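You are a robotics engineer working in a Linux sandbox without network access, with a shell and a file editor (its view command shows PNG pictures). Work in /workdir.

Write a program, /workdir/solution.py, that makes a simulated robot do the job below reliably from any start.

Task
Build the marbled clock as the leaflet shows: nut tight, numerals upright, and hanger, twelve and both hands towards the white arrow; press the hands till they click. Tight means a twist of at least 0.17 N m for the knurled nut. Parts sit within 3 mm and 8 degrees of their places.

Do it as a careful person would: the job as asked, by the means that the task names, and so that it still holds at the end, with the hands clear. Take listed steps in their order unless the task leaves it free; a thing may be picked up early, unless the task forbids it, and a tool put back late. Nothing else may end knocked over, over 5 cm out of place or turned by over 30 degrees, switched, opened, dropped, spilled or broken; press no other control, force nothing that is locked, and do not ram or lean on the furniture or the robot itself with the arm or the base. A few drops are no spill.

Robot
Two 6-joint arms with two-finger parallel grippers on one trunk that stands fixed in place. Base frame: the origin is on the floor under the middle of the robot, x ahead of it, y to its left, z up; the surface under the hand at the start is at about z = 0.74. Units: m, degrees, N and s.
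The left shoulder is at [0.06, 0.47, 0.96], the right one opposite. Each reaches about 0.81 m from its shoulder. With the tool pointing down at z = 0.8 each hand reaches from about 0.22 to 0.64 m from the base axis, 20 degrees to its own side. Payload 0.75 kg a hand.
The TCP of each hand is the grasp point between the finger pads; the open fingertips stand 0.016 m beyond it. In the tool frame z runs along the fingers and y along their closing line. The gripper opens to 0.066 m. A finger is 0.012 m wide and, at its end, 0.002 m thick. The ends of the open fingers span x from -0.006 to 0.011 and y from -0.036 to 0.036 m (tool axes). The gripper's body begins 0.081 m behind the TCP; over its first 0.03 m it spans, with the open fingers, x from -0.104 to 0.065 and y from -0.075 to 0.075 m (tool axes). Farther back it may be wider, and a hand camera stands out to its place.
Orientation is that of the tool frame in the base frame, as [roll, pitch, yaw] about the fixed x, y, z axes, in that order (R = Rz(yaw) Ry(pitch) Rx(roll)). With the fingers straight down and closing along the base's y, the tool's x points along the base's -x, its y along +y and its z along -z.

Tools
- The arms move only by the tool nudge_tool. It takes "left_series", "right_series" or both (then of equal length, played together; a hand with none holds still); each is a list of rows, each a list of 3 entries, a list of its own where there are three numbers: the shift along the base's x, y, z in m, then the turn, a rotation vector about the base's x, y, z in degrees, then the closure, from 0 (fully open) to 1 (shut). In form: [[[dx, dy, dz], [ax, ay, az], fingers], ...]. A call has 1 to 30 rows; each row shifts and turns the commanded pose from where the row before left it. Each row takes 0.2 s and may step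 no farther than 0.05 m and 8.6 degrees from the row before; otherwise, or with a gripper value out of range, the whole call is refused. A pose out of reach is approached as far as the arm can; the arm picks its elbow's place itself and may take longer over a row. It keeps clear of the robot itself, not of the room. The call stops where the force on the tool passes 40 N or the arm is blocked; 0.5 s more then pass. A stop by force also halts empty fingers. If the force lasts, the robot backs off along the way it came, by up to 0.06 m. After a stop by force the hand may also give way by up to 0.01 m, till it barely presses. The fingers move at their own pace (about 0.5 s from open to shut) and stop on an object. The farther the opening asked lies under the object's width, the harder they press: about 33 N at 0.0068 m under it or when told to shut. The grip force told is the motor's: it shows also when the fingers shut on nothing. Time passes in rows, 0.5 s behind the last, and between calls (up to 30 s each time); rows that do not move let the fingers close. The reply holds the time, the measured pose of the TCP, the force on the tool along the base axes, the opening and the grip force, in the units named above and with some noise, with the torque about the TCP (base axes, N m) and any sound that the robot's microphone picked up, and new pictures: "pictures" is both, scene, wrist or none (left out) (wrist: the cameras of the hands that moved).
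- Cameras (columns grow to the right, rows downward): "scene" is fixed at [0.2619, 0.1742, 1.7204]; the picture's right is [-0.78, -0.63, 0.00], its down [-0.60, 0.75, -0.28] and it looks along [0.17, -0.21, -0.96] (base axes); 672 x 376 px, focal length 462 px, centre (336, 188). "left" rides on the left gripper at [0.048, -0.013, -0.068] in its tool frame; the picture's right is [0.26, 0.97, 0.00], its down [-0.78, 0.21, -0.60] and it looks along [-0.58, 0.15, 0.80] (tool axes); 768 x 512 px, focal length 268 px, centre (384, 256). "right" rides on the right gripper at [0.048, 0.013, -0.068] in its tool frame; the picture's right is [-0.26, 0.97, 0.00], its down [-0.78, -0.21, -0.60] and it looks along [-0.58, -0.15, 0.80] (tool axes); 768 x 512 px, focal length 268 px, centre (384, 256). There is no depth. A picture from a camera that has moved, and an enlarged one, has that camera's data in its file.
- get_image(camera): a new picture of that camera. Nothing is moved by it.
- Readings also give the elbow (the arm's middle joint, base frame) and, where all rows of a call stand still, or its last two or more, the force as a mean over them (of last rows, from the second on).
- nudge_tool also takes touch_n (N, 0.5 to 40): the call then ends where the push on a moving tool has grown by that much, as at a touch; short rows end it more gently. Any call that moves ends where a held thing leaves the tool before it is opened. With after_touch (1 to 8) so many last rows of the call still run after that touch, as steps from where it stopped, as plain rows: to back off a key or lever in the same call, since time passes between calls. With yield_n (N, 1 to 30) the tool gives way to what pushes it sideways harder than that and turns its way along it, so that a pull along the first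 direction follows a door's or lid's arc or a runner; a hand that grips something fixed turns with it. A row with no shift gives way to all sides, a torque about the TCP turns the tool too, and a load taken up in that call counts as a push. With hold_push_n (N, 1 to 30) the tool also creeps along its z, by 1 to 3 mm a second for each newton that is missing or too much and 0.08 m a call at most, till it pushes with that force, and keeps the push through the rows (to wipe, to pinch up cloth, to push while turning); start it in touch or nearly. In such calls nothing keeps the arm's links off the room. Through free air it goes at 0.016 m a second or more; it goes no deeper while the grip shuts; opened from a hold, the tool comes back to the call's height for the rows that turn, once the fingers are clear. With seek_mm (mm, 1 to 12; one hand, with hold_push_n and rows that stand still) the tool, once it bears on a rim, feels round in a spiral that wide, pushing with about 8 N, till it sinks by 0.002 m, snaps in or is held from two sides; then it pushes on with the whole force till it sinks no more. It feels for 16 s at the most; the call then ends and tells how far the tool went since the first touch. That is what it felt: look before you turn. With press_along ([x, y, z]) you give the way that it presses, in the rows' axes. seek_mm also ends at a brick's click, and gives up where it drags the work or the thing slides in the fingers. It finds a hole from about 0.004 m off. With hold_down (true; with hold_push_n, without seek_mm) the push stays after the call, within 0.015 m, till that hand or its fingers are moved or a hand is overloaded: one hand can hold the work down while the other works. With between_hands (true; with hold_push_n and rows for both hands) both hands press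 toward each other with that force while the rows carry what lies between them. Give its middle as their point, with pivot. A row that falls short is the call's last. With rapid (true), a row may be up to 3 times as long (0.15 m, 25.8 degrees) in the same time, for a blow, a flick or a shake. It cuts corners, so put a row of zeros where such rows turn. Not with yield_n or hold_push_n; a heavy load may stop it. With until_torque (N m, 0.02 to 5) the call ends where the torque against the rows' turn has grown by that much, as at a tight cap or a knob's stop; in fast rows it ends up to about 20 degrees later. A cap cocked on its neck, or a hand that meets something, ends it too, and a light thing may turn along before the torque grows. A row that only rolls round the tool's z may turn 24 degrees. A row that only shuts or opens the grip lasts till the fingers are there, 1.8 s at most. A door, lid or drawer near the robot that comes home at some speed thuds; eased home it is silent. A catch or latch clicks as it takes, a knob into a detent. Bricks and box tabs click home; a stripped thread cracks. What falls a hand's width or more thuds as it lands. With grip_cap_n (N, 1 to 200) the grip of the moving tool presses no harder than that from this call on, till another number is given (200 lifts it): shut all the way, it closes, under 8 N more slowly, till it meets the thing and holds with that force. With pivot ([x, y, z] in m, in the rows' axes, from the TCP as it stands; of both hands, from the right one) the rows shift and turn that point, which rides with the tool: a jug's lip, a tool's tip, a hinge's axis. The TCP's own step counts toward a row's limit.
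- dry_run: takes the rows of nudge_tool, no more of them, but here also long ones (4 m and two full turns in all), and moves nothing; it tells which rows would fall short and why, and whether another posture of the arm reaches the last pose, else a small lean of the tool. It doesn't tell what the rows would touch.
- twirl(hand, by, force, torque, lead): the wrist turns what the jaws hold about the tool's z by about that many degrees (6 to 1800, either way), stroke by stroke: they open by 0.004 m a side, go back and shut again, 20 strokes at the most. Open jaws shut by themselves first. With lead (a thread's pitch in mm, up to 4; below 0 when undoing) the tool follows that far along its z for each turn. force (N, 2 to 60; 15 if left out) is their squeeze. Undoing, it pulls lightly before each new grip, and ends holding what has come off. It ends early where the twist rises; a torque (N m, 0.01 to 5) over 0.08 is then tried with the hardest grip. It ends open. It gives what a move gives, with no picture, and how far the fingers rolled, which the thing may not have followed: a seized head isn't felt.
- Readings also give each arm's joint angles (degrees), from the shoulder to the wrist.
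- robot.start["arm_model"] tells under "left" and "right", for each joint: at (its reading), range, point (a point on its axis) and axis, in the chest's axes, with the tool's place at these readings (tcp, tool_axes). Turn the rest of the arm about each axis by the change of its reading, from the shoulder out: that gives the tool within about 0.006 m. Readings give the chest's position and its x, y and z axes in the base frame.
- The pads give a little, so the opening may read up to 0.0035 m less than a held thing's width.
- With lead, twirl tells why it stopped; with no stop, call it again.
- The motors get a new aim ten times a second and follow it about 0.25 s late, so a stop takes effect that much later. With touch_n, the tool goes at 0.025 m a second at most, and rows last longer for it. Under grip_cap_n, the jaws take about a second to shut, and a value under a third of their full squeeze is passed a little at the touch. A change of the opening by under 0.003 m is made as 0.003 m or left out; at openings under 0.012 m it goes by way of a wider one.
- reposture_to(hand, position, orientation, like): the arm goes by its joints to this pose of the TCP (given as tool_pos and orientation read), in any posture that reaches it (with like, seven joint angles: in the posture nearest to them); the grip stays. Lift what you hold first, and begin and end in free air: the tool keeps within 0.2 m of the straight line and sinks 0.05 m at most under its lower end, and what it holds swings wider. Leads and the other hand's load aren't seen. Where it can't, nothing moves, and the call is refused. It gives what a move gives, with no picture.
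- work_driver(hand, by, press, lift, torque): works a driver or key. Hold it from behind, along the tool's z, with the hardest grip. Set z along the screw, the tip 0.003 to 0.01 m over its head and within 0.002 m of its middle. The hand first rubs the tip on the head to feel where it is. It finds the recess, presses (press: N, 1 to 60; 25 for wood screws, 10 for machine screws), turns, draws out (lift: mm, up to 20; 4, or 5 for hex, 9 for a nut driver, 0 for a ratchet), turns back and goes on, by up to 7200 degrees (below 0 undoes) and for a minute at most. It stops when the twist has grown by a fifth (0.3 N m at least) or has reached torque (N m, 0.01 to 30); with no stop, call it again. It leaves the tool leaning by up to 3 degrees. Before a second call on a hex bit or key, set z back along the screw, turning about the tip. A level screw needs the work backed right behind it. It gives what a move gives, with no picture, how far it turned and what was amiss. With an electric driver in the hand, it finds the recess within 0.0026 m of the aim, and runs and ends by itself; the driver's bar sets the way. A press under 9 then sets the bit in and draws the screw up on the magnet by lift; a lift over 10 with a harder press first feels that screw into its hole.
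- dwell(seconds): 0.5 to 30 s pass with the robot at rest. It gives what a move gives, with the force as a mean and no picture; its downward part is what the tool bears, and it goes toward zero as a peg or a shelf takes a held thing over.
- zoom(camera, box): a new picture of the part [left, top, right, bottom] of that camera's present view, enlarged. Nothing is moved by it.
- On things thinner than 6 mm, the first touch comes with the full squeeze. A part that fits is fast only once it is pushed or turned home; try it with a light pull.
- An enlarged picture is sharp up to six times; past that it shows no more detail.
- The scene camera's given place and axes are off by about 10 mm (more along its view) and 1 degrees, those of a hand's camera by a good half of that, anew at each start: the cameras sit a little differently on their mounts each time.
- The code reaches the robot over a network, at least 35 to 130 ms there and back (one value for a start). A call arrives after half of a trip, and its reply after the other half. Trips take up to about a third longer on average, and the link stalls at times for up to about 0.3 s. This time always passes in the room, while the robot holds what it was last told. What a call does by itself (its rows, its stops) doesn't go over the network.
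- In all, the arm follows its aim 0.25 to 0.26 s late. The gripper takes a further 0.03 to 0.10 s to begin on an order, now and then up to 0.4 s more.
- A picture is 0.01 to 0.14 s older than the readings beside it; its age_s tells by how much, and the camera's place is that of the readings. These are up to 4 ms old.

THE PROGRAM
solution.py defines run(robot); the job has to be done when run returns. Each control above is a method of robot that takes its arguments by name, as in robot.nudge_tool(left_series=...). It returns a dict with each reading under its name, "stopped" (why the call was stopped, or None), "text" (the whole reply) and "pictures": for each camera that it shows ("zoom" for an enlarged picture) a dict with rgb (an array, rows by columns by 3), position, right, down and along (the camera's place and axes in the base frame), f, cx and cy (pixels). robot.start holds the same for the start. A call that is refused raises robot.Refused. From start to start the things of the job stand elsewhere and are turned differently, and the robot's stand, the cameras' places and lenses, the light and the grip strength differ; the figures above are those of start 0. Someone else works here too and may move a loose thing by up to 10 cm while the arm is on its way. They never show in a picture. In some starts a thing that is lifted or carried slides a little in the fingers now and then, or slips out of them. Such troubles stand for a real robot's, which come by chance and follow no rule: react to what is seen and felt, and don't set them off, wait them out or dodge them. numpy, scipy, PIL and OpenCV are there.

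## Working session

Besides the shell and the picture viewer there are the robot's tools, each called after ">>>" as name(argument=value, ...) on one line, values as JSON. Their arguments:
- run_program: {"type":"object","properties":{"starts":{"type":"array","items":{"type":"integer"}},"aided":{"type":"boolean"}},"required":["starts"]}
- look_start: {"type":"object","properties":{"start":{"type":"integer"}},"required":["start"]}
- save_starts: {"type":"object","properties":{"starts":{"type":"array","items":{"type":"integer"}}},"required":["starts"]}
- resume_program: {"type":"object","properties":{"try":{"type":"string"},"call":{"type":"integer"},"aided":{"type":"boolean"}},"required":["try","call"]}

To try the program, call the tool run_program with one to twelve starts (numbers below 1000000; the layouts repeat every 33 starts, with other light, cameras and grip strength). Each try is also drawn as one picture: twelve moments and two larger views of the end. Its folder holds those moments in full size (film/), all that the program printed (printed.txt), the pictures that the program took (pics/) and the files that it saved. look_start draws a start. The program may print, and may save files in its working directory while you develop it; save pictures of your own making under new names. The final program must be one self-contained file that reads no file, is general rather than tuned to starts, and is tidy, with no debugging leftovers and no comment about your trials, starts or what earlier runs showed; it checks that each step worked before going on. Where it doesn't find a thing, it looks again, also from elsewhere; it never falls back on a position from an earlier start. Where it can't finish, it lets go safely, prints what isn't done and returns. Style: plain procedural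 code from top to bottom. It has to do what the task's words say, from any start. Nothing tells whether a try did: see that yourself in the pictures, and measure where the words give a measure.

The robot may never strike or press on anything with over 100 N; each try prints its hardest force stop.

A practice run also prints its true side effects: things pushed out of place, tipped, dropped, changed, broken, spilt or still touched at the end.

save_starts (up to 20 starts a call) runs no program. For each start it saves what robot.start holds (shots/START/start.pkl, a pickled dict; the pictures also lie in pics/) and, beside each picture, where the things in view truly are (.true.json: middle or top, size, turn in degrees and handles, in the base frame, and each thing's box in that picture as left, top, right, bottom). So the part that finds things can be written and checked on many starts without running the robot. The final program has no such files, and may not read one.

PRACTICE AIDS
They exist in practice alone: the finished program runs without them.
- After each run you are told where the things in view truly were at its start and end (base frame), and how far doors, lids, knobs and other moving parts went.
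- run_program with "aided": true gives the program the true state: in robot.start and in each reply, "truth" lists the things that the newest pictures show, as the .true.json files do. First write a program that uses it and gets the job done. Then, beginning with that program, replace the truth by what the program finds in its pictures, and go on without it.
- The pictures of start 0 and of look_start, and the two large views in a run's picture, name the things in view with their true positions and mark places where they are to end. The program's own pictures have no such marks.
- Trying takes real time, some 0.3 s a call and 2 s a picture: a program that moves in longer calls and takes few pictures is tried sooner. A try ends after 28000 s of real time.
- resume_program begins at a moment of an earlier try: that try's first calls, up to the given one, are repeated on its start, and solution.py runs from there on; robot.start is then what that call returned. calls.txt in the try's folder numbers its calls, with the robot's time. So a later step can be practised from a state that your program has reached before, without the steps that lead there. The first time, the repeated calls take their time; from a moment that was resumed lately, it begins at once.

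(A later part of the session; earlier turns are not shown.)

View /workdir/pics/a.png

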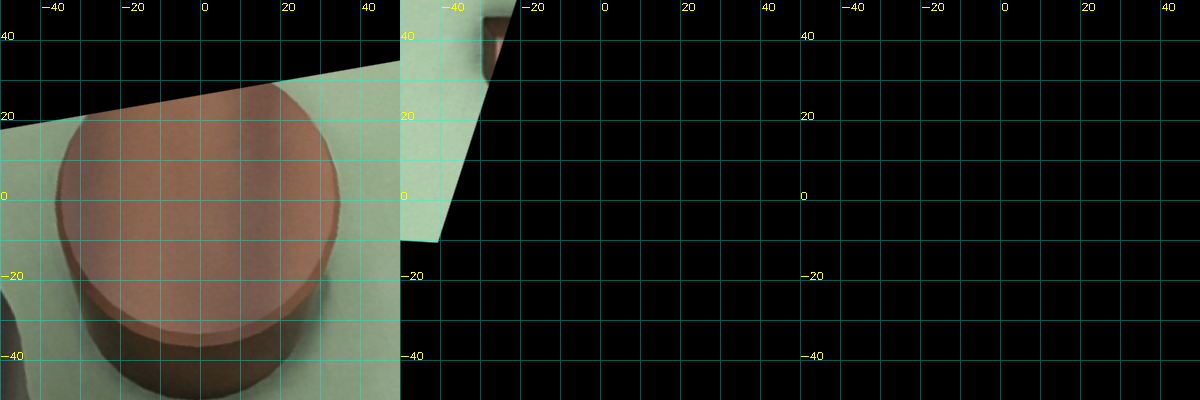

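```bash
cd /workdir && cat build.sh && cat src/p1_geom.py src/p2_move.py
```

```text
#!/bin/bash
# usage: build.sh [experiment.py]   -> solution.py (development build)
cd /workdir
cat src/p[0-9]*.py src/dev_hooks.py $1 > solution.py
python3 -c "import ast;ast.parse(open('/workdir/solution.py').read())"
"""Builds the marbled clock with two arms.

Lengths are in mm and angles in degrees. Poses are 4 x 4 matrices in the board's frame: the origin
lies under the shaft, x points the way of the white arrow, and z is the height over the floor.
"""
import itertools

import cv2
import numpy as np
from scipy import ndimage
from scipy.spatial.transform import Rotation
import pickle, time  #DEV


# ---------------------------------------------------------------- geometry

def frame(rotation=None, position=(0, 0, 0)):
    T = np.eye(4)
    if rotation is not None:
        T[:3, :3] = rotation
    T[:3, 3] = position
    return T


def shift(x, y, z):
    return frame(None, (x, y, z))


def turn(axis, angle):
    """The pose turned by an angle about axis 0 (x), 1 (y) or 2 (z)."""
    c, s = np.cos(np.radians(angle)), np.sin(np.radians(angle))
    i, j = (axis + 1) % 3, (axis + 2) % 3
    T = np.eye(4)
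    T[i, i], T[i, j], T[j, i], T[j, j] = c, -s, s, c
    return T


def twist(v):
    """The pose given by a shift v[:3] and a rotation vector v[3:]."""
    return frame(cv2.Rodrigues(np.radians(v[3:6], dtype=float))[0], v[:3])


def untwist(T):
    return np.r_[T[:3, 3], Rotation.from_matrix(T[:3, :3]).as_rotvec(degrees=True)]


def inverse(T):
    return frame(T[:3, :3].T, -T[:3, :3].T @ T[:3, 3])


def apply(T, points):
    return np.asarray(points) @ T[:3, :3].T + T[:3, 3]


def raised(T, height):
    return shift(0, 0, height) @ T


def wrap(angle):
    return (angle + 180) % 360 - 180


def bearing(v):
    return np.degrees(np.arctan2(v[1], v[0]))


def slope(v):
    """The angle between a direction and straight up."""
    return np.degrees(np.arctan2(np.hypot(v[0], v[1]), v[2]))


def norm(v):
    return np.linalg.norm(v, axis=-1)


def ring(radius, z, count=24, x=0.0, y=0.0):
    a = np.arange(count) * 2 * np.pi / count
    return np.c_[x + radius * np.cos(a), y + radius * np.sin(a), np.full(count, float(z))]


def rectangle(x0, x1, y0, y1, z):
    return np.array([[x0, y0, z], [x1, y0, z], [x1, y1, z], [x0, y1, z]], float)


# ---------------------------------------------------------------- the arms

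SIDE = {'right': 1.0, 'left': -1.0}
OTHER = {'right': 'left', 'left': 'right'}
SHOULDER = {'right': np.array([60.0, -470.0, 960.0]), 'left': np.array([60.0, 470.0, 960.0])}
UPPER_ARM, FOREARM, HAND, KNEE = 305.85, 300.0, 199.7, 11.227
JOINT_LOW = np.array([-170, -100, 22, -165, 12, -169])
JOINT_HIGH = np.array([170, 67, 160, 165, 121, 169])
WIDEST = 66.0

STATE = {}   # the robot and the board's place
ARM = {}     # per arm: readings, command, calibration
WORLD = {}   # per part: its pose as last seen


def forward(hand, q):
    """The tool's pose in the base frame as the motors read it."""
    s = SIDE[hand]
    waist = turn(2, s * q[0])
    fore = waist @ turn(1, q[1] + q[2] - 90)
    T = fore @ turn(0, s * q[3]) @ turn(1, q[4]) @ turn(0, s * q[5]) @ turn(1, 90)
    upper = (waist @ turn(1, q[1] + KNEE))[:3, 2]
    T[:3, 3] = SHOULDER[hand] + UPPER_ARM * upper + FOREARM * fore[:3, 0] + HAND * T[:3, 2]
    return T


def backward(hand, T):
    """The joint angles for a tool pose in the base frame; out of reach, the arm is stretched."""
    s = SIDE[hand]
    wrist = T[:3, 3] - HAND * T[:3, 2] - SHOULDER[hand]
    d = min(norm(wrist), UPPER_ARM + FOREARM - 0.01)
    bend = np.degrees(np.arccos((d * d - UPPER_ARM ** 2 - FOREARM ** 2) / (2 * UPPER_ARM * FOREARM)))
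    rise = np.degrees(np.arccos(min(1, (d * d + UPPER_ARM ** 2 - FOREARM ** 2) / (2 * UPPER_ARM * d))))
    q1, q2 = slope(wrist) - rise - KNEE, bend + KNEE
    M = (turn(2, bearing(wrist)) @ turn(1, q1 + q2 - 90)).T[:3, :3] @ (T @ turn(1, -90))[:3, :3]
    return np.array([s * bearing(wrist), q1, q2, s * bearing([-M[2, 0], M[1, 0]]),
                     np.degrees(np.arccos(np.clip(M[0, 0], -1, 1))), s * bearing([M[0, 2], M[0, 1]])])


def arm_errors(hand, x):
    """Splits an arm's calibration into the stand's pose, the joints' offsets and the tool's offset."""
    stand = frame(None, SHOULDER[hand]) @ twist(x[:6]) @ frame(None, -SHOULDER[hand])
    return STATE['board_from_base'] @ stand, x[6:12], twist(x[12:18] + x[18:24])


def tool_at(hand, q, x=None):
    """Where the tool truly is, in the board's frame, when the motors read q."""
    stand, offsets, tool = arm_errors(hand, ARM[hand]['x'] if x is None else x)
    return stand @ forward(hand, q + offsets) @ tool


def joints_for(hand, T):
    """What the motors read when the tool truly is at T."""
    stand, offsets, tool = ARM[hand]['errors']
    return backward(hand, inverse(stand) @ T @ inverse(tool)) - offsets


def tool(hand):
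    return tool_at(hand, ARM[hand]['q'])


def joint_margin(hand, T):
    """How many degrees the joints stay inside their ranges at T; negative if T is out of reach."""
    q = joints_for(hand, T)
    return min((q - JOINT_LOW).min(), (JOINT_HIGH - q).min(), q[2] + ARM[hand]['x'][8] - JOINT_LOW[2])


TIP = np.array([3.5, 0.0, 16.0])   # the middle of the fingertips' edge in the tool's frame


def pinch(point, heading, lean, roll=0.0):
    """The tool's pose with its fingertips at a point.

    The camera's side faces the heading, and the fingers lean that way; at a lean of 30 degrees the
    camera is straight over the fingertips. Roll tips the closing line out of the level.
    """
    return (frame(None, point) @ turn(2, heading) @ turn(0, roll) @ turn(1, -lean) @ turn(0, 180)
            @ frame(None, -TIP))


def fingertips(T):
    return apply(T, TIP)


def finger_hull(opening, side, length=22.0):
    """The corners of the end of one finger in the tool's frame."""
    return np.array([[x, side * (opening / 2 + y), 16 - d] for d in (0, length)
                     for x in (-1.5 - 0.344 * d, 8.43 + 0.196 * d)
                     for y in (-0.07 + 0.091 * d, 1.59 + 0.449 * d)])


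FINGER_ROOT = np.array([[x, y, z] for z, xs, ys in ((-18, (-13, 15), (5, 17)), (-27, (-18, 18), (7, 33)),
                                                    (-65, (-28, 25), (8, 60))) for x in xs for y in ys], float)


# ---------------------------------------------------------------- moving

# A joint stays put until its command has moved through this much slack, either way.
SLACK = np.array([0.18, 0.72, 0.35, 0.07, 0.1, 0.18])
SAG = np.array([0.0, -1.1, -0.4, 0.0, -0.3, 0.0])
TRAVEL_HEIGHT = 842.0


def read(reply):
    """Takes the readings of both arms from a reply."""
    for hand, arm in ARM.items():
        if hand + '_tool_pos' not in reply:
            continue
        rotation = Rotation.from_euler('xyz', reply[hand + '_orientation'], degrees=True).as_matrix()
        arm['read'] = frame(rotation, np.array(reply[hand + '_tool_pos']) * 1000)
        arm['q'] = backward(hand, arm['read'])
        arm['opening'] = reply[hand + '_opening'] * 1000
        arm['squeeze'] = reply[hand + '_grip_force']
        arm['force'] = np.array(reply[hand + '_wrist_force'])
    STATE['time'] = reply['time']  #DEV
    return reply


def rows_to(hand, goal):
    """The rows of nudge_tool that lead the joints' command to a goal; what rounding leaves over is carried on."""
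    arm = ARM[hand]
    for count in itertools.count(1):
        poses = [forward(hand, q) for q in np.linspace(arm['command'], goal, count + 1)]
        if all(norm(step[:3]) < 45 and norm(step[3:]) < 8.3
               for step in (untwist(inverse(A) @ B) for A, B in zip(poses, poses[1:]))):
            break
    rows = []
    for T in poses[1:]:
        step = np.round(T[:3, 3] - arm['sent'][:3, 3], 1)
        rotation = np.round(untwist(T @ inverse(arm['sent']))[3:], 2)
        arm['sent'] = frame(twist(np.r_[0, 0, 0, rotation])[:3, :3] @ arm['sent'][:3, :3], arm['sent'][:3, 3] + step)
        rows.append([list(step / 1000), list(rotation), float(1 - arm['asked'] / WIDEST)])
    arm['slack'] = np.clip(arm['slack'] + goal - arm['command'], -SLACK, SLACK)
    arm['command'] = goal
    return rows


def assume_command(hand, command, in_step):
    arm = ARM[hand]
    arm['command'], arm['sent'], arm['in_step'] = command, forward(hand, command), in_step


def send(hand, commands, free=True, **options):
    """Leads the joints' command through a list of values. A free move ends with nothing in the tool's way."""
    arm = ARM[hand]
    rows = [row for goal in commands for row in rows_to(hand, goal)]
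    for first in range(0, len(rows), 30):
        reply = read(STATE['robot'].nudge_tool(**{hand + '_series': rows[first:first + 30]}, **options))
        trace('send', hand, reply, len(rows), options)  #DEV
        if reply['stopped']:
            assume_command(hand, arm['q'] + arm['lag'] + arm['slack'], False)
            return reply
    if free:
        arm['lag'] += 0.7 * (arm['command'] - arm['slack'] - arm['q'] - arm['lag'])
    return reply


def commands_along(hand, path):
    """The commands that make the joints follow a path, with their slack taken up ahead of each move."""
    arm = ARM[hand]
    slack, last, commands = arm['slack'], arm['command'] - arm['lag'] - arm['slack'], []
    for q in path:
        step = q - last
        moving = abs(step) > 0.02
        slack = np.where(moving, np.sign(step) * SLACK, slack)
        last = np.where(moving, q, last)
        commands.append(last + arm['lag'] + slack)
    return commands


def line(hand, A, B, step):
    """The joint angles along the straight line from tool pose A to B, without A itself."""
    a, b = fingertips(A), fingertips(B)
    rotation = untwist(inverse(A) @ B)[3:]
    count = int(max(1, np.ceil(norm(b - a) / step), np.ceil(norm(rotation) / min(step, 8))))
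    path = []
    for t in np.arange(1, count + 1) / count:
        R = (A @ twist(np.r_[0, 0, 0, rotation * t]))[:3, :3]
        path.append(joints_for(hand, frame(R, a + (b - a) * t - R @ TIP)))
    return path


def aim(hand):
    """The pose that the tool would have if nothing were in its way."""
    arm = ARM[hand]
    return tool_at(hand, arm['command'] - arm['lag'] - arm['slack'])


def glide(hand, T, step=8.0, free=True, **options):
    """Moves straight to T by so many mm a row."""
    return send(hand, commands_along(hand, line(hand, aim(hand), T, step)), free, **options)


def set_posture(hand, q):
    """Goes to the joint angles q in free air and makes the command known again."""
    arm = ARM[hand]
    T = forward(hand, q + SAG)
    orientation = Rotation.from_matrix(T[:3, :3]).as_euler('xyz', degrees=True)
    reply = read(STATE['robot'].reposture_to(hand=hand, position=list(T[:3, 3] / 1000), orientation=list(orientation),
                                             like=list(np.insert(q + SAG, 2, 0))))
    trace('posture', hand, reply)  #DEV
    assume_command(hand, q + SAG, True)
    arm['lag'] = SAG.copy()
    arm['slack'] = np.clip(q - arm['q'], -SLACK, SLACK)


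def at_height(T, height):
    return raised(T, max(0.0, height - fingertips(T)[2]))


def travel(hand, T, height=TRAVEL_HEIGHT):
    """Goes up, over everything on the table and straight down to T."""
    arm = ARM[hand]
    here = aim(hand)
    if norm(untwist(inverse(here) @ T)[3:]) < 12 and norm((fingertips(here) - fingertips(T))[:2]) < 10:
        return glide(hand, T, 15)
    over_here, over_there = at_height(here, height), at_height(T, height)
    path = line(hand, here, over_here, 20)
    if not arm['in_step']:
        send(hand, commands_along(hand, path))
        set_posture(hand, path[-1])
        path = path[-1:]
    start, goal = path[-1], joints_for(hand, over_there)
    path.append(start)
    count = int(np.ceil(abs((goal - start) / [4, 4, 5, 8, 8, 8]).max())) + 1
    for q in np.linspace(start, goal, count + 1)[1:]:
        between = tool_at(hand, q)
        path.append(joints_for(hand, at_height(between, height)) if fingertips(between)[2] < height - 1 else q)
    if fingertips(T)[2] < height:
        path += [goal] + line(hand, over_there, T, 12)
    return send(hand, commands_along(hand, path))


def set_opening(hand, opening, free=True, **options):
    """Opens or shuts the fingers where the tool stands."""
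    ARM[hand]['asked'] = opening
    return send(hand, [ARM[hand]['command']], free, **options)


def miss(hand, T):
    """How far the fingertips are from where they would be at T."""
    return fingertips(T) - fingertips(tool(hand))


def trim(hand, T, tolerance=0.3, tries=4):
    """Brings the fingertips over their place in T by bending the wrist, which has the least slack."""
    arm = ARM[hand]
    for _ in range(tries):
        error = miss(hand, T)[:2]
        if norm(error) < tolerance:
            return True
        here = fingertips(tool(hand))
        J = np.array([fingertips(tool_at(hand, arm['q'] + 0.1 * e)) - here for e in np.eye(6)[3:5]]).T[:2] / 0.1
        q = arm['command'] - arm['lag'] - arm['slack']
        q[3:5] += np.linalg.solve(J.T @ J + 0.05 * np.eye(2), J.T @ error)
        send(hand, commands_along(hand, [q]))
    return norm(miss(hand, T)[:2]) < tolerance


def park(hand):
    """Swings an arm out to its own side, high over the table."""
    arm = ARM[hand]
    if arm['parked']:
        return
    q = np.array([-5.0, -9.0, 108.0, 0.0, 75.0, np.clip(arm['q'][5], -150, 150)])
    travel(hand, tool_at(hand, q), max(TRAVEL_HEIGHT + 40, min(fingertips(tool(hand))[2], 950)))
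    arm['parked'] = True


def use(hand):
    """Clears the table for one arm."""
    park(OTHER[hand])
    ARM[hand]['parked'] = False


STIFFNESS = np.array([43, 265, 227, 10.4, 37, 10.4])   # of the joints, in N m a radian


def yield_for(hand, point, force):
    """How far the joints' command must lead them for a point of the tool to push with a force."""
    q = ARM[hand]['q']
    here = apply(tool_at(hand, q), point)
    levers = np.array([apply(tool_at(hand, q + 0.1 * e), point) - here for e in np.eye(6)]) / np.radians(0.1) / 1000
    lead = np.degrees(levers @ force / STIFFNESS)
    return lead + np.clip(3 * lead, -SLACK, SLACK)
```

```bash
cd /workdir && cat src/p3_calib.py src/p4_parts.py
```

```text
# ---------------------------------------------------------------- pictures

def camera_pose(picture):
    """The camera's pose in the base frame, as the picture gives it."""
    axes = np.array([picture['right'], picture['down'], picture['along']]).T
    return frame(Rotation.from_matrix(axes).as_matrix(), np.array(picture['position']) * 1000)


def project(view, points, camera=None):
    """The pixels (whole numbers at their middles) at which a view shows some points."""
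    X = apply(inverse(view['camera'] if camera is None else camera), points)
    return X[..., :2] / np.maximum(X[..., 2:], 5.0) * view['f'] + view['centre']


def on_level(view, pixels, z):
    """The points at height z that a view shows at some pixels."""
    pixels = (np.asarray(pixels, float) - view['centre']) / view['f']
    rays = np.concatenate([pixels, np.ones_like(pixels[..., :1])], -1) @ view['camera'][:3, :3].T
    eye = view['camera'][:3, 3]
    return eye + rays * (z - eye[2]) / np.minimum(rays[..., 2:], -0.05)


def sample(image, pixels, outside=0):
    """An image's values at rows of pixels."""
    pixels = np.asarray(pixels, np.float32)
    flat = pixels.reshape(-1, pixels.shape[-2], 2)
    values = cv2.remap(image, flat[..., 0], flat[..., 1], cv2.INTER_LINEAR, borderValue=(outside,) * 3)
    return values.reshape(pixels.shape[:-1] + image.shape[2:])


def blur(image, sigma):
    return cv2.GaussianBlur(image, (0, 0), sigma)


def paint(mask, pixels, value=1):
    """Fills the convex hull of some pixels."""
    corners = np.round(np.clip(pixels, -20000, 20000) * 16).astype(np.int32)
    cv2.fillConvexPoly(mask, cv2.convexHull(corners), value, shift=4)


def grown(mask, radius):
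    disc = cv2.getStructuringElement(cv2.MORPH_ELLIPSE, (2 * radius + 1, 2 * radius + 1))
    return cv2.dilate(mask.astype(np.uint8), disc) > 0


def make_view(picture, camera):
    return {'rgb': picture['rgb'].astype(np.float32), 'f': picture['f'], 'camera': camera,
            'centre': np.array([picture['cx'], picture['cy']]) - 0.5,
            'hidden': np.zeros(picture['rgb'].shape[:2], np.uint8)}


def hide_fingers(view, hand):
    """Marks the part of a hand's view that its own fingers cover."""
    view['hidden'][:] = 0
    for side in (1, -1):
        hull = finger_hull(ARM[hand]['opening'], side, 75)
        hull[4:] += [[dx, side * dy, 0] for dx in (-3, 3) for dy in (-2, 2)]
        root = (FINGER_ROOT + [0, ARM[hand]['opening'] / 2, 0]) * [1, side, 1]
        for part in (hull, root):
            paint(view['hidden'], project(view, part, ARM[hand]['mount']))
    view['hidden'] = grown(view['hidden'], int(view['f'] / 110)).astype(np.uint8)


def snap(hand, box=None):
    """A new picture of a hand's camera, or an enlarged part of one, placed by the arm's calibration."""
    arm = ARM[hand]
    if box is None:
        reply = STATE['robot'].get_image(camera=hand)
    else:
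        reply = STATE['robot'].zoom(camera=hand, box=box)
    picture = reply['pictures'][hand if box is None else 'zoom']
    arm['q'] = backward(hand, camera_pose(picture) @ inverse(arm['given_mount']))
    view = make_view(picture, tool(hand) @ arm['mount'])
    view['hand'], view['q'] = hand, arm['q']
    hide_fingers(view, hand)
    keep(view, reply)  #DEV
    return view


def greenness(rgb):
    """1 on the board, 0 on whatever is grey, brown or blue."""
    excess = (rgb[..., 1] - np.maximum(rgb[..., 0], rgb[..., 2])) / (rgb.sum(-1) + 30)
    return np.clip((excess - 0.008) / 0.025, 0, 1)


def darkness(rgb):
    return np.clip((105 - rgb.max(-1)) / 30, 0, 1)


# ---------------------------------------------------------------- fitting models to pictures

def solve_pose(misfit, x, prior, scale, rounds=3):
    """Robust Gauss-Newton steps for a small vector with a prior about zero.

    Gives the vector and the information that the misfits hold about it.
    """
    for _ in range(rounds):
        r = misfit(x)
        J = np.array([(misfit(x + 0.02 * e) - r) / 0.02 for e in np.eye(len(x))]).T
        weights = 1 / (1 + (r / scale) ** 2) / (2 * scale) ** 2
        information = J.T @ (J * weights[:, None])
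        x = x - np.linalg.solve(information + prior, J.T @ (r * weights) + prior @ x)
    return x, information


def match_regions(image, known, pixels_for, wanted, x, prior, sigmas):
    """Shifts a model until a 0..1 image has the wanted values at its points, from blurred to sharp."""
    for sigma in sigmas:
        weight = blur(known.astype(np.float32), sigma)
        soft = blur((image * known).astype(np.float32), sigma) / np.maximum(weight, 0.02)
        for _ in range(3):
            seen = sample(weight, pixels_for(x)) > 0.6
            x, _ = solve_pose(lambda v: (sample(soft, pixels_for(v)) - wanted(sigma, x))[seen], x, prior, 0.3, 1)
    return x


def search_edges(view, pixels, normals, reach, image=None):
    """Looks along the normals for the strongest edge, or for the steepest fall of a 0..1 image.

    Gives the edges' pixels and which of them were found.
    """
    offsets = np.arange(-reach - 2.5, reach + 2.6, 0.5)
    lines = pixels[:, None] + offsets[:, None] * normals[:, None]
    if image is None:
        strength = norm(ndimage.gaussian_filter1d(sample(view['rgb'], lines), 1.0, axis=1, order=1)) / 4
    else:
        strength = -ndimage.gaussian_filter1d(sample(image, lines), 1.6, axis=1, order=1) / 0.05
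    strength[sample(view['hidden'], lines, 1) > 0] = 0
    strength[:, :4] = strength[:, -4:] = 0
    best = np.clip(strength.argmax(1), 1, len(offsets) - 2)
    a, b, c = (strength[np.arange(len(best)), best + k] for k in (-1, 0, 1))
    offset = offsets[best] + 0.25 * np.clip((a - c) / np.minimum(a - 2 * b + c, -1e-6), -2, 2)
    return pixels + offset[:, None] * normals, (b > 1) & (a > 0) & (c > 0)


def outline(view, hulls, camera, spacing=3.0):
    """Points on the outline of some convex bodies as a camera sees them, and the outward normals there."""
    shadows = [project(view, hull, camera).astype(np.float32) for hull in hulls]
    orders = [cv2.convexHull(shadow, returnPoints=False).ravel() for shadow in shadows]
    points, normals = [], []
    for hull, shadow, order in zip(hulls, shadows, orders):
        closed = np.r_[order, order[0]]
        sides = np.diff(shadow[closed], axis=0)
        ends = np.r_[0, np.cumsum(norm(sides) + 1e-6)]
        along = np.arange(spacing / 2, ends[-1], max(spacing, ends[-1] / 150))
        k = np.searchsorted(ends, along) - 1
        t = ((along - ends[k]) / (ends[k + 1] - ends[k]))[:, None]
        X = hull[closed[k]] * (1 - t) + hull[closed[k + 1]] * t
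        n = np.c_[sides[k, 1], -sides[k, 0]] / (norm(sides[k])[:, None] + 1e-6)
        beside = project(view, X, camera) + 1.5 * n
        free = np.ones(len(X), bool)
        for other, other_order in zip(shadows, orders):
            if other is not shadow:
                corners = other[other_order]
                e = np.roll(corners, -1, 0) - corners
                out = ((beside[:, None] - corners) * np.c_[e[:, 1], -e[:, 0]]).sum(-1) / (norm(e) + 1e-6)
                free &= out.max(1) > 0.5
        points.append(X[free])
        normals.append(n[free])
    return np.vstack(points), np.vstack(normals)


# ---------------------------------------------------------------- the board and the arms' calibration

TABLE, BOARD, MOVEMENT_TOP, POST_TOP, SHAFT_TOP = 740.0, 752.0, 768.5, 773.0, 807.0
FACE_RADIUS, FACE_THICKNESS, SOCKET_RADIUS, SOCKET_HALF = 80.0, 8.0, 62.0, 4.2


def rim(corners, spacing, hole=False):
    """Points along the upper edge of a level polygon, each with the direction of the open side."""
    points, outward = [], []
    for a, b in zip(corners, np.roll(corners, -1, 0)):
        count = max(1, int(norm(b - a) / spacing))
        for t in (np.arange(count) + 1) / (count + 1):
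            points.append(a + (b - a) * t)
            outward.append(np.cross(b - a, [0, 0, -1 if hole else 1]) / norm(b - a))
    return np.hstack([points, outward])


def round_rim(radius, z, count, x=0.0, y=0.0, hole=False):
    return np.hstack([ring(radius, z, count, x, y), ring(-1 if hole else 1, 0, count)])


BOARD_RIMS = np.vstack(
    [rim(rectangle(-160, 160, -300, 300, BOARD), 9), rim(rectangle(6, 34, -283.5, -123, 761.7), 6)]
    + [rim(rectangle(15.3, 24.7, -144.9 - 42 * i, -135.5 - 42 * i, 761.7), 3, True) for i in range(4)])
CRADLE_RIMS = np.vstack(
    [[p for p in rim(rectangle(-45, 45, -45, 45, 764.7), 4) if abs(p[:2]).min() < 34]]
    + [round_rim(8, POST_TOP, 16, x, y) for x in (-46.5, 46.5) for y in (-46.5, 46.5)])
FACE_RIM = round_rim(FACE_RADIUS, 0, 120)
SOCKET_RIMS = np.vstack([rim(apply(turn(2, a) @ shift(SOCKET_RADIUS, 0, 0), rectangle(
    -SOCKET_HALF, SOCKET_HALF, -SOCKET_HALF, SOCKET_HALF, 0)), 2, True) for a in (0, 90, 180, 270)])

# The spread of an arm's errors: stand, joints, tool, and the rest that changes from pose to pose.
ERROR_SPREAD = np.array([20] * 2 + [5] + [0.3] * 3 + [2.5] * 6 + [0.7] * 3 + [0.6] * 3 + [0.5] * 3 + [0.15] * 3)


def moved_rims(rims, T):
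    return np.hstack([apply(T, rims[:, :3]), rims[:, 3:] @ T[:3, :3].T])


def rim_edges(view, rims, camera, reach, image=None):
    """Finds the rims that a camera sees clear of their own side walls: points, pixels and normals."""
    X, outward = rims[:, :3], rims[:, 3:]
    pixels = project(view, X, camera)
    along = project(view, X + 0.1 * np.cross(outward, [0, 0, 1]), camera) - pixels
    normals = np.c_[along[:, 1], -along[:, 0]] / (norm(along)[:, None] + 1e-9)
    sight = camera[:3, 3] - X
    wall = (sight * outward).sum(1) / sight[:, 2] ** 2 * 8 * view['f']
    edges, found = search_edges(view, pixels, normals, reach, image)
    found &= ((wall < 0) | (wall > reach + 2.5) | (image is not None)) & (sight @ camera[:3, 2] < -20)
    return X[found], edges[found], normals[found]


def fixed_rims():
    """The edges whose places on the board are known at this stage."""
    if STATE['face_on']:
        return np.vstack([BOARD_RIMS, round_rim(FACE_RADIUS, POST_TOP + FACE_THICKNESS, 120)])
    return np.vstack([BOARD_RIMS, CRADLE_RIMS])


def match_board(view, camera_for, prior, sigmas):
    """Lays the board roughly over the green of a picture."""
    xs, ys = np.arange(-220, 221, 8.0), np.arange(-360, 361, 8.0)
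    X = np.stack(np.broadcast_arrays(xs[:, None], ys[None, :], BOARD), -1)
    x, y = X[..., 0], X[..., 1]
    green = (abs(x) < 160) & (abs(y) < 300) & (np.maximum(abs(x), abs(y)) > 48)
    green &= (abs(x - 20) > 14) | (abs(y + 203) > 80)
    known = (view['hidden'] == 0) & (darkness(view['rgb']) < 0.5)

    def wanted(sigma, v):
        eye = camera_for(v)[:3, 3]
        face = eye + (np.array([0, 205, 786]) - eye) * (eye[2] - BOARD) / (eye[2] - 786)
        model = green & (np.hypot(x - face[0], y - face[1]) > FACE_RADIUS * (eye[2] - BOARD) / (eye[2] - 786))
        return blur(model.astype(np.float32), sigma * (eye[2] - BOARD) / view['f'] / 8)

    return match_regions(greenness(view['rgb']), known, lambda v: project(view, X, camera_for(v)), wanted,
                         np.zeros(len(prior)), prior, sigmas)


def find_board():
    """Places the board roughly from the scene camera."""
    for _ in range(3):
        picture = STATE['robot'].get_image(camera='scene')['pictures']['scene']
        view = make_view(picture, camera_pose(picture))
        labels, count = ndimage.label(greenness(blur(view['rgb'], 1.5)) > 0.5)
        sizes = np.bincount(labels.ravel(), minlength=2)[1:]
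        if sizes.max() < 8000:
            continue
        rows, columns = np.nonzero(labels == sizes.argmax() + 1)
        middle, (a, b), angle = cv2.minAreaRect(on_level(view, np.c_[columns, rows], BOARD)[:, :2].astype(np.float32))
        guess = shift(*middle, 0) @ turn(2, (angle + (90 if a > b else 0) + 90) % 180 - 90)

        def board_for(v):
            return guess @ shift(v[0], v[1], 0) @ turn(2, v[2])

        v = match_board(view, lambda v: inverse(board_for(v)) @ view['camera'], np.diag([1e-4, 1e-4, 0.01]), (8, 4))
        STATE['board_from_base'] = inverse(board_for(v))
        return True
    return False


def calibrate_mount(hand):
    """Finds where a hand's camera truly sits, from the outline of the fingers before it."""
    arm = ARM[hand]
    view = snap(hand)
    view['hidden'][:] = 0
    dark = darkness(view['rgb'])
    hulls = [finger_hull(arm['opening'], side) for side in (1, -1)]
    long_hulls = [finger_hull(arm['opening'], side, 40) for side in (1, -1)]
    model, near = np.zeros(dark.shape, np.float32), np.zeros(dark.shape, np.uint8)
    for hull, long_hull in zip(hulls, long_hulls):
        paint(model, project(view, long_hull, arm['given_mount']))
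        paint(near, project(view, hull[:4], arm['given_mount']))
    rows, columns = np.nonzero(grown(near, 45)[::3, ::3])
    pixels = np.c_[columns, rows][None] * 3.0
    rays = np.concatenate([(pixels - view['centre']) / view['f'], np.ones((1, len(rows), 1))], -1)
    X = apply(arm['given_mount'], rays * apply(inverse(arm['given_mount']), TIP)[2])
    prior = np.diag(1 / np.array([6, 6, 6, 0.3, 0.3, 0.3]) ** 2)

    def mount_for(v):
        return arm['given_mount'] @ twist(np.r_[v, np.zeros(6 - len(v))])

    v = match_regions(dark, np.ones(dark.shape, bool), lambda v: project(view, X, mount_for(v)),
                      lambda sigma, v: sample(blur(model, sigma), pixels), np.zeros(3), prior[:3, :3], (20, 10, 4))
    v = np.r_[v, 0, 0, 0]
    for reach in (6, 3, 2):
        points, normals = outline(view, hulls, mount_for(v))
        end = points[:, 2] > -4
        points, normals = points[end], normals[end]
        edges, found = search_edges(view, project(view, points, mount_for(v)), normals, reach,
                                    -view['rgb'].mean(-1) / 100)

        def misfit(v):
            return ((project(view, points, mount_for(v)) - edges) * normals).sum(1)[found]

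        v, _ = solve_pose(misfit, v, prior, reach / 6)
    note('mount', hand, v, found.mean(), np.median(abs(misfit(v))))  #DEV
    if (abs(misfit(v)) < 0.7).sum() < 0.6 * len(points):
        return False
    arm['mount'] = mount_for(v)
    return True


def look(hand, rough=False):
    """Takes a picture and refines the arm's calibration by the board's edges in it."""
    view = snap(hand)
    calibrate(view, rough)
    return view


def calibrate(view, rough=False):
    """One step of a Kalman filter over an arm's errors; gives whether the picture fitted."""
    hand, q = view['hand'], view['q']
    arm = ARM[hand]
    fading = np.ones(24)
    fading[18:] = np.exp(-norm((q - arm['seen_at']) / [8, 8, 8, 20, 20, 30]) - 0.1)
    x = arm['x'] * fading
    P = arm['P'] * np.outer(fading, fading) + np.diag(ERROR_SPREAD ** 2 * (1 - fading ** 2))

    def offset(x):
        return untwist(inverse(expected) @ tool_at(hand, q, x) @ arm['mount'])

    def jacobian(x):
        return np.array([(offset(x + 0.05 * e) - offset(x)) / 0.05 for e in np.eye(24)]).T

    expected = tool_at(hand, q, x) @ arm['mount']
    J = jacobian(x)
    spread = J @ P @ J.T
    prior = np.linalg.inv(spread)
    doubt = np.sqrt(np.trace(spread[3:, 3:]))
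    v = np.zeros(6)
    if rough:
        v = match_board(view, lambda v: expected @ twist(v), prior, (24, 12, 6, 3))
    for reach in ((8, 5, 3, 2) if rough or doubt > 0.8 else (4, 2.5, 2)):
        X, edges, normals = rim_edges(view, fixed_rims(), expected @ twist(v), reach)
        if len(X) < 25:
            return False

        def misfit(v):
            return ((project(view, X, expected @ twist(v)) - edges) * normals).sum(1)

        v, information = solve_pose(misfit, v, prior, reach / 5)
    share = (abs(misfit(v)) < 0.6).mean()
    note('calib', hand, len(X), share, v, v @ prior @ v)  #DEV
    if share < 0.5:
        return False
    measured = v + np.linalg.solve(information + 1e-6 * prior, prior @ v)
    noise = np.linalg.inv(information / 2 + 1e-6 * prior) + np.diag([0.1] * 3 + [0.04] * 3) ** 2
    new = x
    for _ in range(3):
        J = jacobian(new)
        gain = P @ J.T @ np.linalg.inv(J @ P @ J.T + noise)
        new = x + gain @ (measured - offset(new) - J @ (x - new))
    arm['x'], arm['P'], arm['seen_at'] = new, P - gain @ J @ P, q
    arm['errors'] = arm_errors(hand, new)
    view['camera'] = tool_at(hand, q) @ arm['mount']
    return True


def wake_up(robot):
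    """Reads the start, finds the board and parks both arms."""
    STATE.clear()
    WORLD.clear()
    STATE.update(robot=robot, face_on=False, board_from_base=np.eye(4))
    for hand in SIDE:
        ARM[hand] = {'x': np.zeros(24), 'P': np.diag(ERROR_SPREAD ** 2), 'seen_at': np.zeros(6), 'asked': WIDEST,
                     'parked': False, 'slack': np.zeros(6), 'lag': np.zeros(6), 'holds': None}
    read(robot.start)
    for hand, arm in ARM.items():
        assume_command(hand, arm['q'], False)
        arm['given_mount'] = arm['mount'] = inverse(arm['read']) @ camera_pose(robot.start['pictures'][hand])
        arm['errors'] = arm_errors(hand, arm['x'])
    for hand in SIDE:
        park(hand)
    if not find_board():
        return False
    for hand, arm in ARM.items():
        arm['errors'] = arm_errors(hand, arm['x'])
    return True


# ---------------------------------------------------------------- the face

FACE_DETAIL = np.vstack([SOCKET_RIMS, round_rim(SOCKET_HALF, 0, 16, hole=True)])


def blueness(rgb):
    return np.clip(((rgb[..., 2] - rgb[..., 0]) / (rgb.sum(-1) + 30) - 0.04) / 0.04, 0, 1) * (rgb[..., 2] > rgb[..., 1])


def fit_face(view, guess, spread):
    """Finds the pose of the face's upper side near a guess; None if it isn't there."""
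    prior = np.diag(1 / np.asarray(spread, float) ** 2)
    size = int(view['f'] / norm(view['camera'][:3, 3] - guess[:3, 3]) * 3) + 1
    marbled = ~grown(~grown(blueness(view['rgb']) > 0.5, size), size)
    grid = np.arange(-110, 111, 4.0)
    X = np.stack(np.broadcast_arrays(grid[:, None], grid[None, :], 0.0), -1)
    disc = (norm(X) < FACE_RADIUS).astype(np.float32)
    v = match_regions(marbled, view['hidden'] == 0, lambda v: project(view, apply(guess @ twist(v), X)),
                      lambda sigma, v: blur(disc, sigma * 3 / size / 4), np.zeros(6), prior, (12, 6, 3))
    light = np.clip((view['rgb'][..., 2] - 40) / 60, 0, 1)
    for reach in (8, 5, 3, 2):
        T = guess @ twist(v)
        found = [rim_edges(view, moved_rims(rims, T), view['camera'], reach, image)
                 for rims, image in ((FACE_RIM, None), (FACE_DETAIL, light))]
        points, edges, normals = (np.vstack(both) for both in zip(*found))
        points = apply(inverse(T), points)

        def misfit(v):
            return ((project(view, apply(guess @ twist(v), points)) - edges) * normals).sum(1)

        v, _ = solve_pose(misfit, v, prior, reach / 5)
    good = abs(misfit(v)) < 0.8
    note('face', v, good.sum(), len(good), (good & (norm(points) < 75)).sum())  #DEV
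    return guess @ twist(v)
```

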